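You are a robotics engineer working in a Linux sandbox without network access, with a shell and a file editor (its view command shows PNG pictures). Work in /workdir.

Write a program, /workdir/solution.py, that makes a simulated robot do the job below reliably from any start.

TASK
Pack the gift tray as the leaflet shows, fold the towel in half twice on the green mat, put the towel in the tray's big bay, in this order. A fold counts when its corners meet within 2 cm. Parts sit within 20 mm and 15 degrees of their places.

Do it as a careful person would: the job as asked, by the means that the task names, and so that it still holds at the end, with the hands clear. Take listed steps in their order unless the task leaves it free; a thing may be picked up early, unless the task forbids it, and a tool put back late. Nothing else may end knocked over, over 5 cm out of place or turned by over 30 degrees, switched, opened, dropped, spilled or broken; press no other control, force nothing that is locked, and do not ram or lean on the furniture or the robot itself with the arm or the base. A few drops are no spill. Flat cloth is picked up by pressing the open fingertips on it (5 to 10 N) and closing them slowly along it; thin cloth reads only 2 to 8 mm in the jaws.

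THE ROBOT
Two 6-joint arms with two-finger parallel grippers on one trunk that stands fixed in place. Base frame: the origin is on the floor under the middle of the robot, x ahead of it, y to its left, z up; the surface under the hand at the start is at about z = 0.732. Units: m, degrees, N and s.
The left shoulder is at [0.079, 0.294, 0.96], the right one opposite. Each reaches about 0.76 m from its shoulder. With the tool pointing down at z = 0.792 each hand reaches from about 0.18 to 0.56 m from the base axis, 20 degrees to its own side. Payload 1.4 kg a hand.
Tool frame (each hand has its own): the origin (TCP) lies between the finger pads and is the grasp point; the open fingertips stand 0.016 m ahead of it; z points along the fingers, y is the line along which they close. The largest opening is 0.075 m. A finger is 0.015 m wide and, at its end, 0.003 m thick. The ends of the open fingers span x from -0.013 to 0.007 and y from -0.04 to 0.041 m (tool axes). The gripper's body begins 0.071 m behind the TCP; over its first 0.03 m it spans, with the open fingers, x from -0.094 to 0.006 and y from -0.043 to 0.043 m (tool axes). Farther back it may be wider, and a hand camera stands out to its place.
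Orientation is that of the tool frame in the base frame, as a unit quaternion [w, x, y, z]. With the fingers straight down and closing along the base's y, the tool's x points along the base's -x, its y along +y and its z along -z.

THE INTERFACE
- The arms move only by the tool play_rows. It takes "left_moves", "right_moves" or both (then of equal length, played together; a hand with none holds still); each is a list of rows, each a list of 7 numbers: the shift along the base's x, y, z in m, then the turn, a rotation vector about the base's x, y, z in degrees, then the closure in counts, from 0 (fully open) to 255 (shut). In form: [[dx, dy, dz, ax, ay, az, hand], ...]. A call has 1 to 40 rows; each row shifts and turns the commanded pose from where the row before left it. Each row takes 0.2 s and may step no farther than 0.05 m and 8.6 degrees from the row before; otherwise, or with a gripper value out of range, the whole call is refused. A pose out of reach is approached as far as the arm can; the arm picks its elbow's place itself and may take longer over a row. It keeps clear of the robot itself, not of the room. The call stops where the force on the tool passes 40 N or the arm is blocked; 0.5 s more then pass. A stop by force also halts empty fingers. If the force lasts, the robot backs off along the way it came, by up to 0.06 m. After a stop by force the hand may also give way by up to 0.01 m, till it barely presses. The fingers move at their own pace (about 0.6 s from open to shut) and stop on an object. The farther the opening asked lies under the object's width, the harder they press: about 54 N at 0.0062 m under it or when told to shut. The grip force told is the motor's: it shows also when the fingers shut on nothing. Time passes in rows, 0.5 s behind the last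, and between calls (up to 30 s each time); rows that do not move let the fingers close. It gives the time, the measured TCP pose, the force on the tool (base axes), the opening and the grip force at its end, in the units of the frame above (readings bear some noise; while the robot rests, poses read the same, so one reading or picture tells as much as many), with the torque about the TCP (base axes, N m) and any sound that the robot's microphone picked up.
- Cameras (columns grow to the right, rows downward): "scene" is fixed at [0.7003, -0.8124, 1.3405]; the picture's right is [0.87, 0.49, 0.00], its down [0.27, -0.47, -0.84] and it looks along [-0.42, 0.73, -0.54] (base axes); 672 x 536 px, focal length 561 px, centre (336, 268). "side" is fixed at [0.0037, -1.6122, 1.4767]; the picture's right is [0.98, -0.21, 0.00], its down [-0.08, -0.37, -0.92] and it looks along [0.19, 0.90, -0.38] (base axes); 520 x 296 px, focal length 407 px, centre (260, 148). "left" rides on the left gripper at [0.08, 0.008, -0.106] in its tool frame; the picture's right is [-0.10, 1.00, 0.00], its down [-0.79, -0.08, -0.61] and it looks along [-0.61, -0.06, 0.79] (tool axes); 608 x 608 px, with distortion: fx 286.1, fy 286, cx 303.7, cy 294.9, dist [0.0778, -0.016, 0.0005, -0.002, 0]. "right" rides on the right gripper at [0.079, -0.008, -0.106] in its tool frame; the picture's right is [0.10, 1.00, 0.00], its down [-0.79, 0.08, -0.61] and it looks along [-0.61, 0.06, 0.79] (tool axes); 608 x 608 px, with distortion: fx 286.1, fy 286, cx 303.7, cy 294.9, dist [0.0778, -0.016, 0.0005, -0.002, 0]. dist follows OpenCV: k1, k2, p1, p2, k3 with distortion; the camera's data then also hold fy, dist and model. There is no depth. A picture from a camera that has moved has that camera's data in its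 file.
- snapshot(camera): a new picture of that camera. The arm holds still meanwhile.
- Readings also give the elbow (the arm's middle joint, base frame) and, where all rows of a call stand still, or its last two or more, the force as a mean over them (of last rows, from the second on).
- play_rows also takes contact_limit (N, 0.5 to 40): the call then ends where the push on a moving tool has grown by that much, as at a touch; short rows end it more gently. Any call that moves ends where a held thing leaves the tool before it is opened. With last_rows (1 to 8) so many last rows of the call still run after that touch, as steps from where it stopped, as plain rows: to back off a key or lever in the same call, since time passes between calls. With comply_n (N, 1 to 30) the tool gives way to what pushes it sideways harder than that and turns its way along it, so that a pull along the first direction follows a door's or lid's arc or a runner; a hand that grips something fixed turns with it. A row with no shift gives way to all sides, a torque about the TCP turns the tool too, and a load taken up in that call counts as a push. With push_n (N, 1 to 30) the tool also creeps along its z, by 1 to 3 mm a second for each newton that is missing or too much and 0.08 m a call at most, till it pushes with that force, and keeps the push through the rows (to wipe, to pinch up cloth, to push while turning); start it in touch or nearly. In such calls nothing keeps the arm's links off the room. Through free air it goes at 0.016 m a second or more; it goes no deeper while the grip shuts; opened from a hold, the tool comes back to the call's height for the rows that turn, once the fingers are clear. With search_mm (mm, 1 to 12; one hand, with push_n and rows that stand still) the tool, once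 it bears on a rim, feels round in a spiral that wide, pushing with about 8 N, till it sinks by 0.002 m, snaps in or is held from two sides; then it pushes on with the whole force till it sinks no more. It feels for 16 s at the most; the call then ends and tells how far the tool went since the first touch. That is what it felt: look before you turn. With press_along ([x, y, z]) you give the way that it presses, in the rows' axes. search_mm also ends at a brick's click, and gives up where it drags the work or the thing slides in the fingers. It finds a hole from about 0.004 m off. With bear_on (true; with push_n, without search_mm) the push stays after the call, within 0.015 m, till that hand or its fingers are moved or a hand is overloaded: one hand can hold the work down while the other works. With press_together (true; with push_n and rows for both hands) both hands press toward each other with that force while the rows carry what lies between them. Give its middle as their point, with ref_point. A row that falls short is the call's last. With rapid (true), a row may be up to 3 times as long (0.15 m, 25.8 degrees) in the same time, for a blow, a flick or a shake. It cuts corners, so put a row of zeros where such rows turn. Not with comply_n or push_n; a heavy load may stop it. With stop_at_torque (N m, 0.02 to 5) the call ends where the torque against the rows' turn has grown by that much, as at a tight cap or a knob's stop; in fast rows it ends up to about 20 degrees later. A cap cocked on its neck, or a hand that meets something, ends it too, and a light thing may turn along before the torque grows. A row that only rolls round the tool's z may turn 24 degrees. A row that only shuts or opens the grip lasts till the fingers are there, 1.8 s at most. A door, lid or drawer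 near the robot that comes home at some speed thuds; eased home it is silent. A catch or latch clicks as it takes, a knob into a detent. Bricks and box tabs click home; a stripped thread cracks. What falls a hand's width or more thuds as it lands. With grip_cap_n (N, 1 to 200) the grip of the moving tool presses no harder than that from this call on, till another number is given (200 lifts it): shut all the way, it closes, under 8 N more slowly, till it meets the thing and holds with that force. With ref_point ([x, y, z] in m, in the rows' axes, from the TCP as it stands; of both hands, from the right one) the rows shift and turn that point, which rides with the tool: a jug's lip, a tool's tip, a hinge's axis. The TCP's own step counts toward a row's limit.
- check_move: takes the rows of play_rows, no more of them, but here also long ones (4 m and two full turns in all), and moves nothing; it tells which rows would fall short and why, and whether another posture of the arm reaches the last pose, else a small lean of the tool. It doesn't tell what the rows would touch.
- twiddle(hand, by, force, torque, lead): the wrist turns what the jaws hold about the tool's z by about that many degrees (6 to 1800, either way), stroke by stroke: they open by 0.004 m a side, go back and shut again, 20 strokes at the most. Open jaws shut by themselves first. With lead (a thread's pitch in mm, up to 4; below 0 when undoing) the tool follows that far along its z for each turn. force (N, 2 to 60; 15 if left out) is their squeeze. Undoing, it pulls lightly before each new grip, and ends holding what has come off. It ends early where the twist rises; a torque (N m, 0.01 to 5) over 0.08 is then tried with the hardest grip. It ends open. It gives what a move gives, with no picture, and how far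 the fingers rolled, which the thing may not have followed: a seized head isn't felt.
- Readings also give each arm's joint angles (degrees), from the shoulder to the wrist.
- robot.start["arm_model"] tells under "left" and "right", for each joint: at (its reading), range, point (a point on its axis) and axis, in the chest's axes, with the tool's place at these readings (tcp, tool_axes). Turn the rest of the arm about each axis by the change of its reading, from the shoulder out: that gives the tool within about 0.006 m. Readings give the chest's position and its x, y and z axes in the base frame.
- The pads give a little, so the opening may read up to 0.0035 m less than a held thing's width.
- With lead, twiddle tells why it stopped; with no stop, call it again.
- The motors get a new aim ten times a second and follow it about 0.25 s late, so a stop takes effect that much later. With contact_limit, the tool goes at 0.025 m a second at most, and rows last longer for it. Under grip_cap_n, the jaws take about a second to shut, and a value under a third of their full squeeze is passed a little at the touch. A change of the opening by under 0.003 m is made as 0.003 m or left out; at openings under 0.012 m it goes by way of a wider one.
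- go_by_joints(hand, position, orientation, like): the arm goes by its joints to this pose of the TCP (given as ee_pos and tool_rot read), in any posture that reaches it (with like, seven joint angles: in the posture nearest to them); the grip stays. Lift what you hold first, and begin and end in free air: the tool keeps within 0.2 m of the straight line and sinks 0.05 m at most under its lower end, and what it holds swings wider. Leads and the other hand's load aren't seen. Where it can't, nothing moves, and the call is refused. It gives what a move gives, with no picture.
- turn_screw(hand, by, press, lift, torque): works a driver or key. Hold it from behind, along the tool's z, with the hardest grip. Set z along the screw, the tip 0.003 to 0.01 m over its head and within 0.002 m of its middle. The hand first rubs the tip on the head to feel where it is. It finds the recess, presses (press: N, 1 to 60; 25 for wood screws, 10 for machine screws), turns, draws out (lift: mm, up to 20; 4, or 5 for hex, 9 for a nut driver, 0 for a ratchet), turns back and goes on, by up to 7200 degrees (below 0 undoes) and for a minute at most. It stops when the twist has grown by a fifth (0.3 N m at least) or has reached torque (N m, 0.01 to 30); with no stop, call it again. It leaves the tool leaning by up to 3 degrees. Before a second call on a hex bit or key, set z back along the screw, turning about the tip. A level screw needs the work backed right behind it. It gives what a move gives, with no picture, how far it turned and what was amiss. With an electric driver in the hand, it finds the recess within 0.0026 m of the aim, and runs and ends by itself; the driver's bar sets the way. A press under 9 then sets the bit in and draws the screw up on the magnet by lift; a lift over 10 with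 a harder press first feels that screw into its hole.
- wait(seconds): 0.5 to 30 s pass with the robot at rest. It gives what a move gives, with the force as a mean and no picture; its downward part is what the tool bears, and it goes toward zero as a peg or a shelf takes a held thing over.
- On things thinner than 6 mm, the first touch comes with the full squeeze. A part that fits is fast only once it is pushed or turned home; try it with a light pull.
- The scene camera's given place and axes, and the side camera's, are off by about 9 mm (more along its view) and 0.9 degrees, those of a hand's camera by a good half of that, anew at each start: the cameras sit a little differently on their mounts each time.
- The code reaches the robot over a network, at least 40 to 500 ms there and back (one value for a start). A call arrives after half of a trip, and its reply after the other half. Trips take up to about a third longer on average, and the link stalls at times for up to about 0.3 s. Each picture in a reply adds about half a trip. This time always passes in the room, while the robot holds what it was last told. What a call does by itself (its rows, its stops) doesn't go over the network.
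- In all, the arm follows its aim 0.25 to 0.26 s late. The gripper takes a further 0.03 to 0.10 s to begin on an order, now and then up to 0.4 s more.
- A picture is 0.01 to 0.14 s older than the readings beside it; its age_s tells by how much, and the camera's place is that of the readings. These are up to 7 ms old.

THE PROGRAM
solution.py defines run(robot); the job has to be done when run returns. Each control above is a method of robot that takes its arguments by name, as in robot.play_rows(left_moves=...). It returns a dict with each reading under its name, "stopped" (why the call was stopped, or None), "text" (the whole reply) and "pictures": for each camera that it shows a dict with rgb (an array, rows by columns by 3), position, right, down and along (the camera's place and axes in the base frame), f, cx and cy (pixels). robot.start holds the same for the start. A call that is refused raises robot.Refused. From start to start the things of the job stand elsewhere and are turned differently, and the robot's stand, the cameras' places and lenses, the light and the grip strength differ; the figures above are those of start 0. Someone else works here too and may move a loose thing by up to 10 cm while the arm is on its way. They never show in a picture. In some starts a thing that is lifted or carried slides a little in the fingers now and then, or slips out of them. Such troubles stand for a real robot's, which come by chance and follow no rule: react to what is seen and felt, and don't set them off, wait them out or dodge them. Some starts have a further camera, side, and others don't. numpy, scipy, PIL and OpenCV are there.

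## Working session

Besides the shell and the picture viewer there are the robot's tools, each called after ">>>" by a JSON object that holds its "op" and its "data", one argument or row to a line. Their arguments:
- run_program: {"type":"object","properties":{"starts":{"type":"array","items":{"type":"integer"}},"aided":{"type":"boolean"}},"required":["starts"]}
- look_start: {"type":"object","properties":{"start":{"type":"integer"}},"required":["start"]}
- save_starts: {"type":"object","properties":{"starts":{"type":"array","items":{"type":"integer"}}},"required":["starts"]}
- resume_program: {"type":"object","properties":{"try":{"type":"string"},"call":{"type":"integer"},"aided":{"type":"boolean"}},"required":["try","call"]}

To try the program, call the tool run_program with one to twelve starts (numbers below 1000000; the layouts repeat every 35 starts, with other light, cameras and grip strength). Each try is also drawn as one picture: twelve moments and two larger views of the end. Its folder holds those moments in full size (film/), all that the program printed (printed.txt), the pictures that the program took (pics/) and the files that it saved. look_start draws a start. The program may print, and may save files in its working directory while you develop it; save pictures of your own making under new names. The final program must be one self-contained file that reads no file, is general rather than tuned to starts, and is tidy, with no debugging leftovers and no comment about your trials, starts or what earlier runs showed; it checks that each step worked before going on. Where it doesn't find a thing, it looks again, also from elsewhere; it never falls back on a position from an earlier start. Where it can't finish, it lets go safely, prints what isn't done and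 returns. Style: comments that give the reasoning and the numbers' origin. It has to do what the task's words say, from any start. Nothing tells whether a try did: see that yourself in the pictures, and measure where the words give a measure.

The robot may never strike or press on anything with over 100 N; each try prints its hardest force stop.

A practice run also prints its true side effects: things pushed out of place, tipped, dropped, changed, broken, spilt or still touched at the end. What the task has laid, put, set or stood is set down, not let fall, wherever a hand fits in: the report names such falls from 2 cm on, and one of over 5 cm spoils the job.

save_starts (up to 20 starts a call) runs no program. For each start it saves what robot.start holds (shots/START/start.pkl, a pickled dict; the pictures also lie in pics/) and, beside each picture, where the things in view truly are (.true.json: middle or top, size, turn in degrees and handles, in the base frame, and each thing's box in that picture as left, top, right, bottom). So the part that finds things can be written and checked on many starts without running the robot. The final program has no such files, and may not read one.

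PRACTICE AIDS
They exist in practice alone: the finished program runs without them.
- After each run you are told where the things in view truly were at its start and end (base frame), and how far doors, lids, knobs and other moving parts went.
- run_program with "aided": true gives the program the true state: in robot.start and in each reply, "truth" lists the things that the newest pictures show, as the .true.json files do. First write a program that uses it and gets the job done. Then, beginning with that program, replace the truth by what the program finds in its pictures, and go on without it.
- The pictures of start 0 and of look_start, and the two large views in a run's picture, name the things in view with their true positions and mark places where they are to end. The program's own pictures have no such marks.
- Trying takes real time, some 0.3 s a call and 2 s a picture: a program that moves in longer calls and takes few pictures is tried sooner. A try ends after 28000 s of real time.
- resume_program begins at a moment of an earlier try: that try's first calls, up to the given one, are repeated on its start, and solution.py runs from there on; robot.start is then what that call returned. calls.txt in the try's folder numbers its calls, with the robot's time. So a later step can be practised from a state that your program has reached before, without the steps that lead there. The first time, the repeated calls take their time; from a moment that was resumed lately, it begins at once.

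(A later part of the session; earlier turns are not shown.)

View /workdir/pics/a.png

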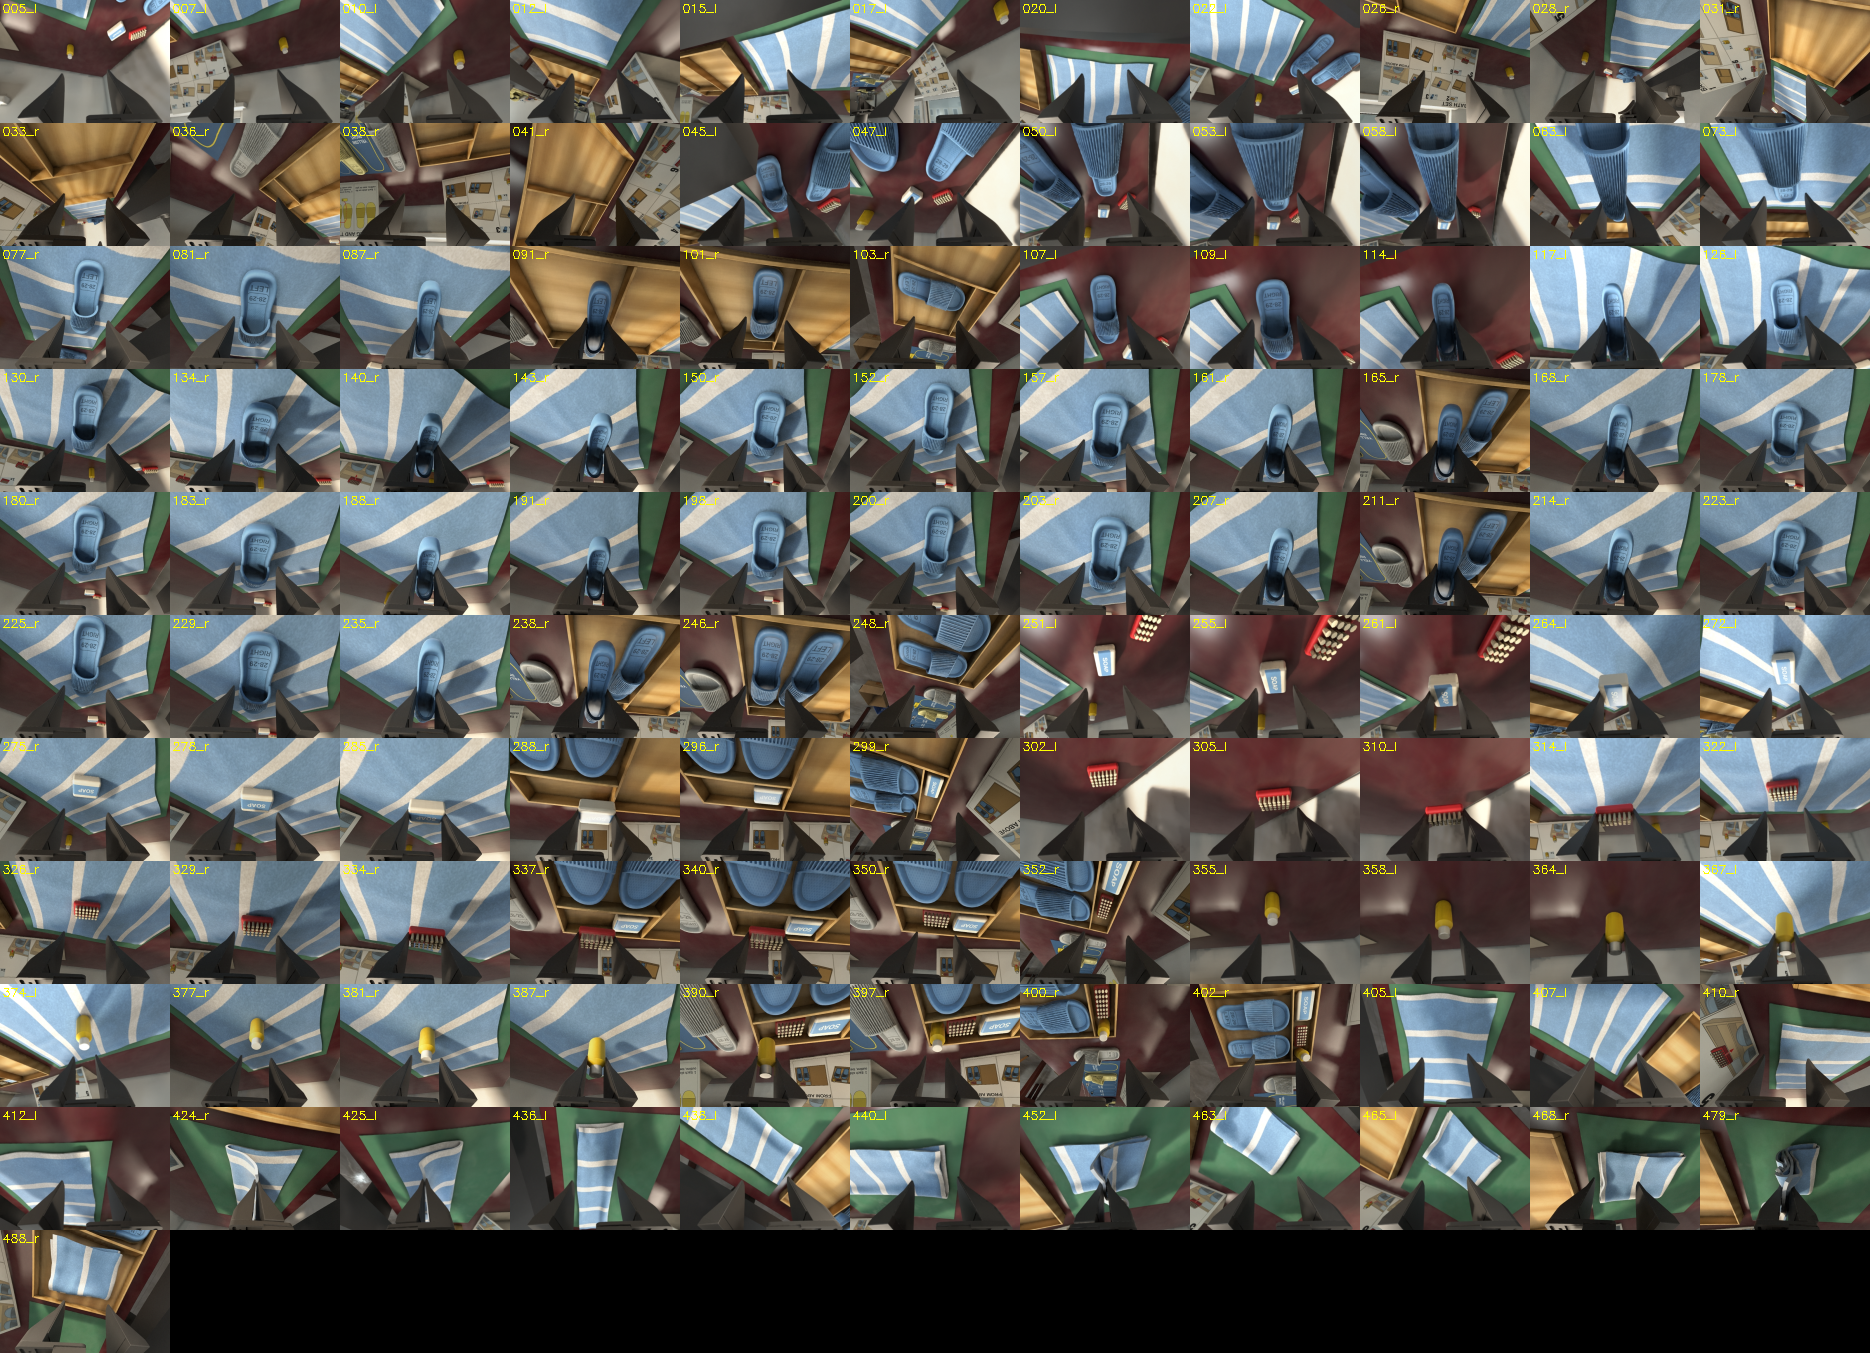

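View /workdir/pics/b.png

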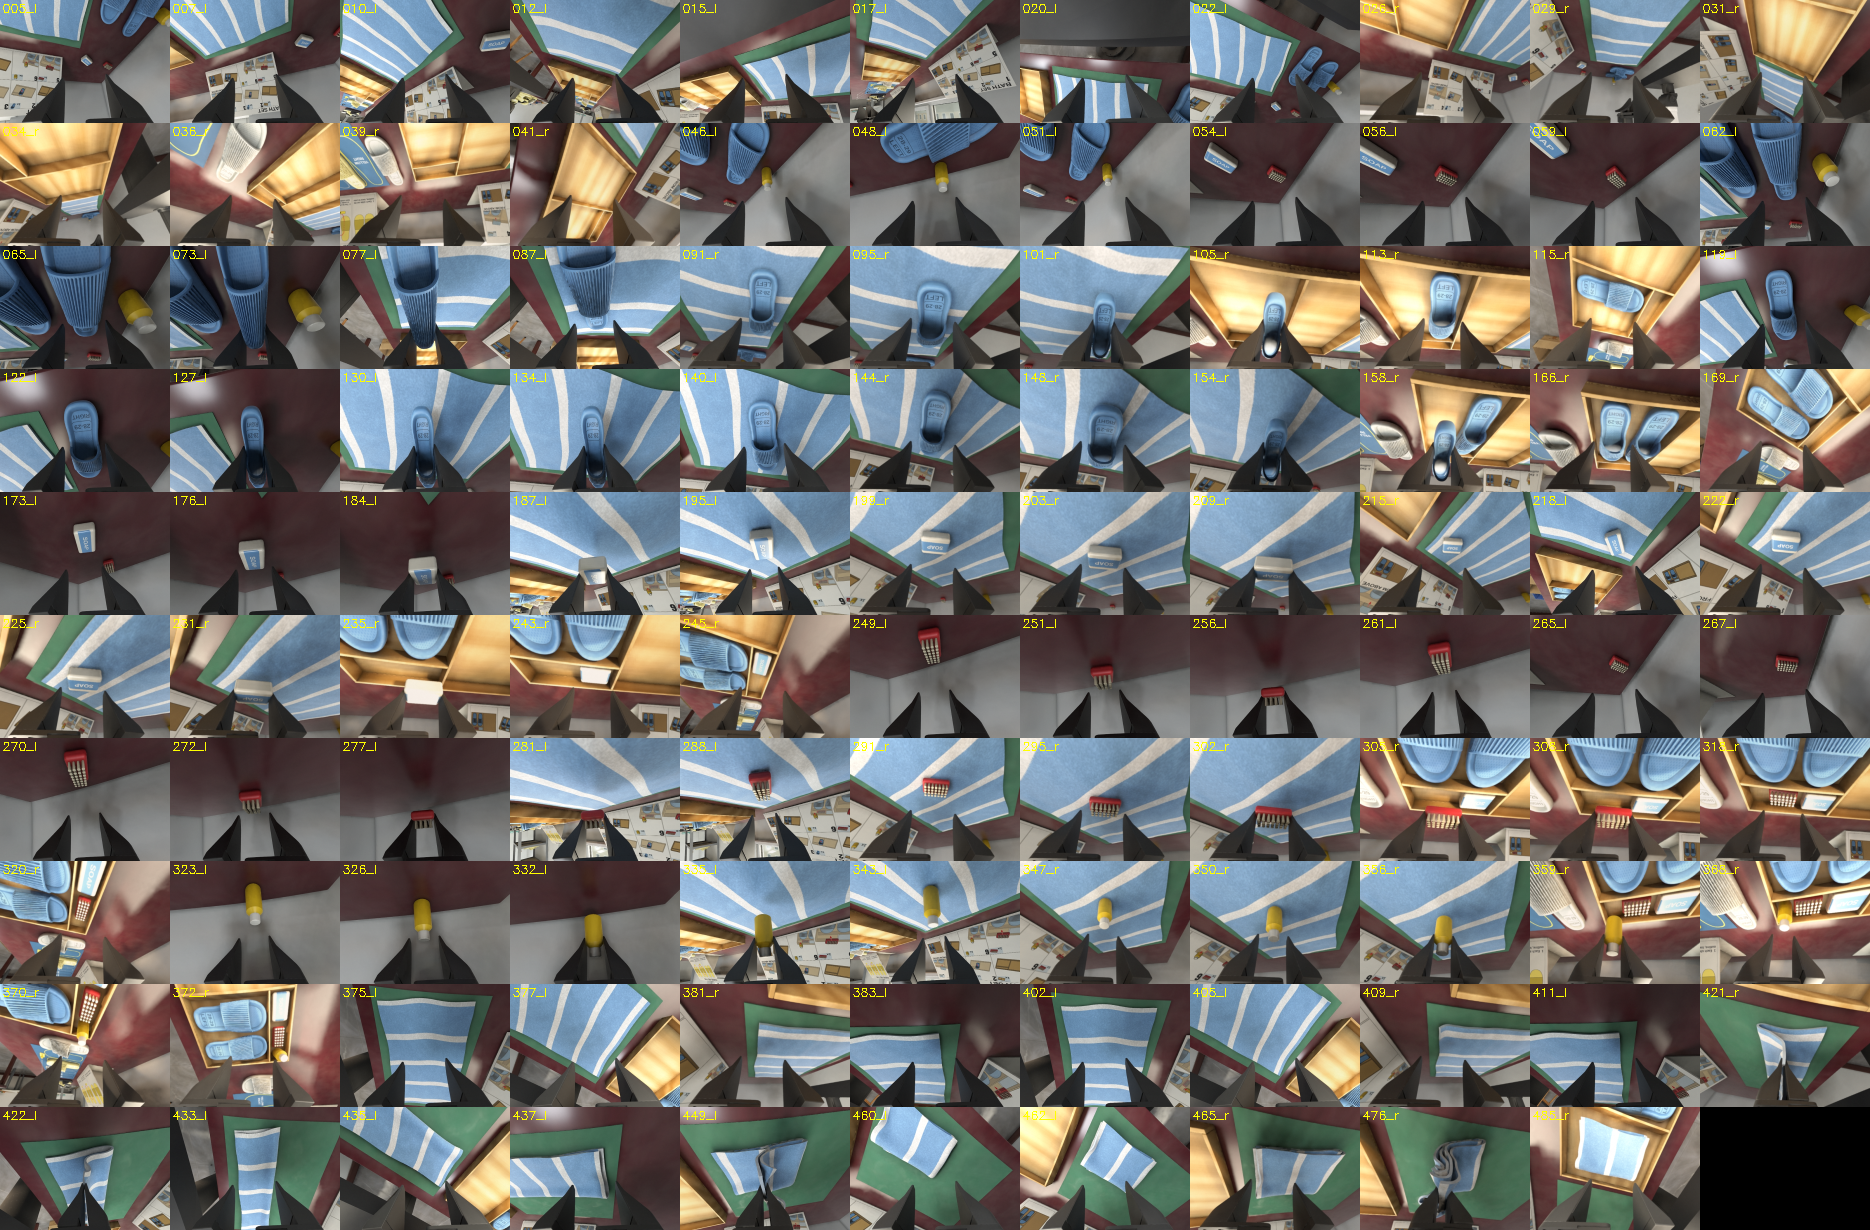

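View /workdir/pics/c.png

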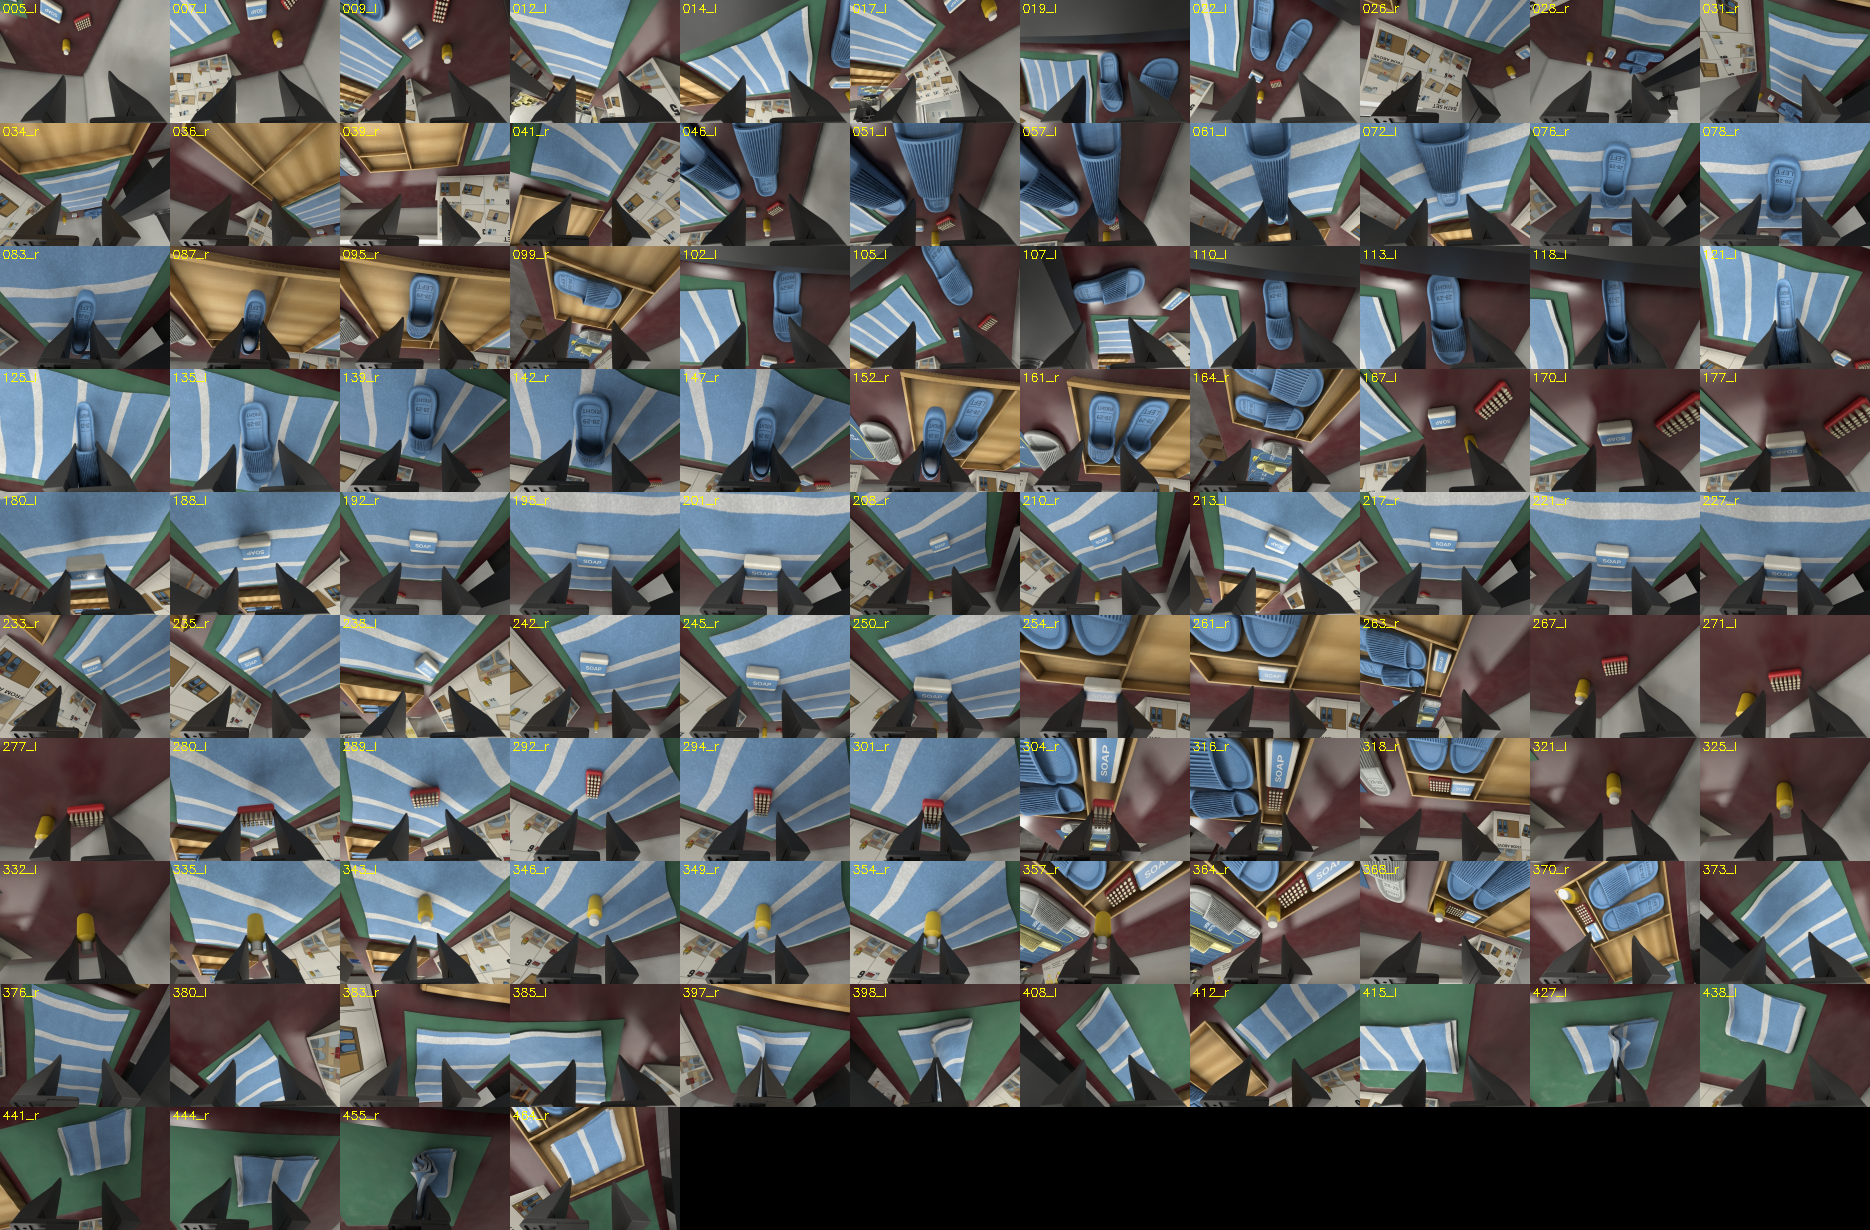

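```bash
cd /workdir; cat > dev/t_rows.py <<'E'
import glob, cv2, numpy as np, os, sys
rows=[]; S=170; C=11
for spec in sys.argv[2:]:
    run,a=spec.split(':'); fs=sorted(glob.glob(f'/workdir/runs/*_start{run}/pics/*.png'))[int(a):int(a)+C]; ims=[]
    for f in fs:
        im=cv2.resize(cv2.imread(f)[:440],(S,S*440//608),interpolation=cv2.INTER_AREA); cv2.putText(im,run+' '+os.path.basename(f)[:5],(2,12),0,0.4,(0,255,255),1); ims.append(im)
    while len(ims)<C: ims.append(np.zeros_like(ims[0]))
    rows.append(np.hstack(ims))
cv2.imwrite(f'/workdir/pics/{sys.argv[1]}.png',np.vstack(rows))
E
python3 dev/t_rows.py a 7000:46 7059:23 7042:41 7011:24 7020:52 7056:43 7053:19 7025:74 7037:76 7005:52; sed -n '172,182p;196,203p' runs/051_start7008/calls.txt | tr '\n' ';'; grep -n -i -A32 "def carry_to\|def take\|def pick" src/j_pack.py | cut -c1-150 | head -110
```

```text
172 320.2 s play_rows;173 321.8 s play_rows;174 323.6 s play_rows;175 323.8 s snapshot;176 326.7 s play_rows;177 326.8 s snapshot;178 330.7 s play_rows;179 333.9 s play_rows;180 334.1 s snapshot;181 340.3 s play_rows;182 344.6 s play_rows;196 365.0 s play_rows;197 366.9 s play_rows;198 367.0 s snapshot;199 370.1 s play_rows;200 370.2 s snapshot;201 373.5 s play_rows;202 377.1 s play_rows;203 377.2 s snapshot;
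```

View /workdir/pics/a.png

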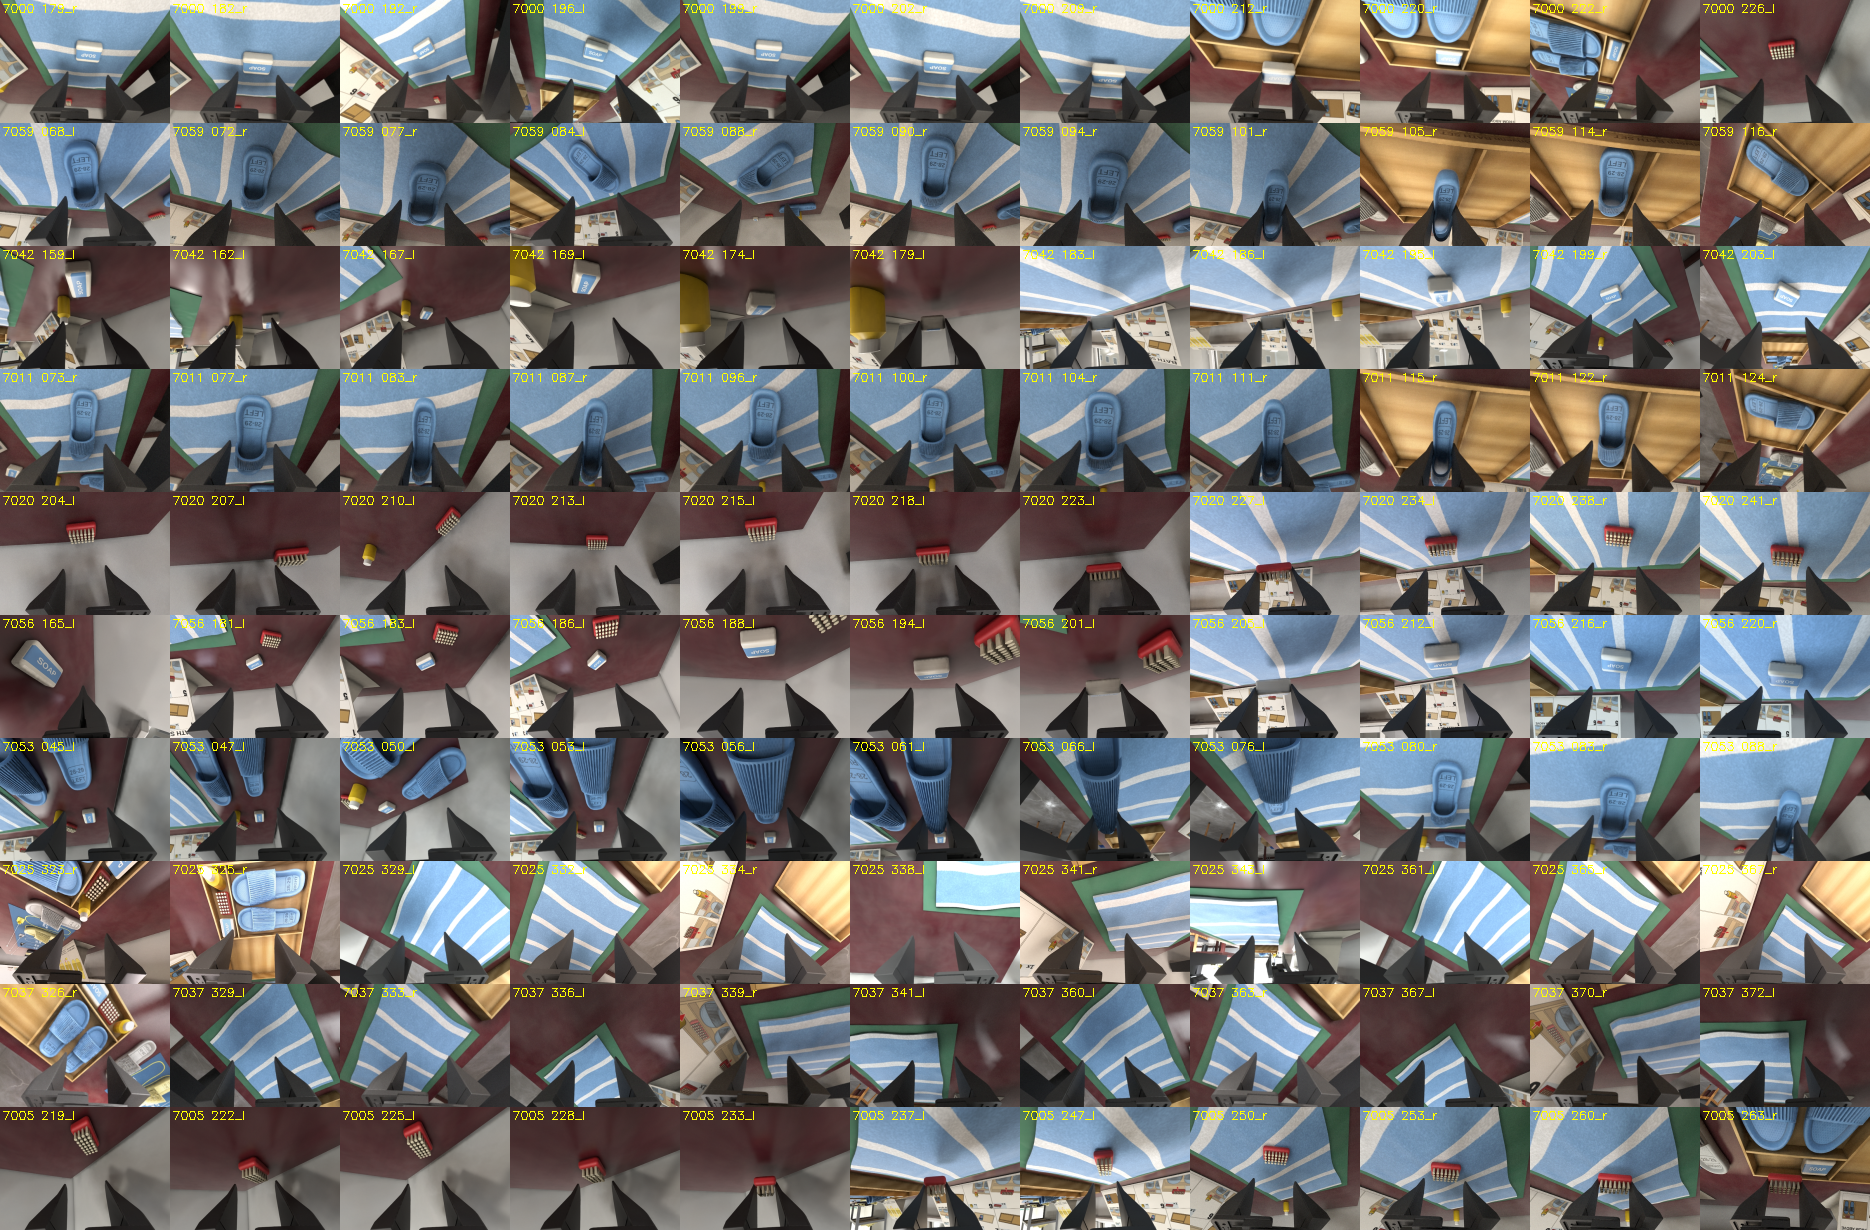

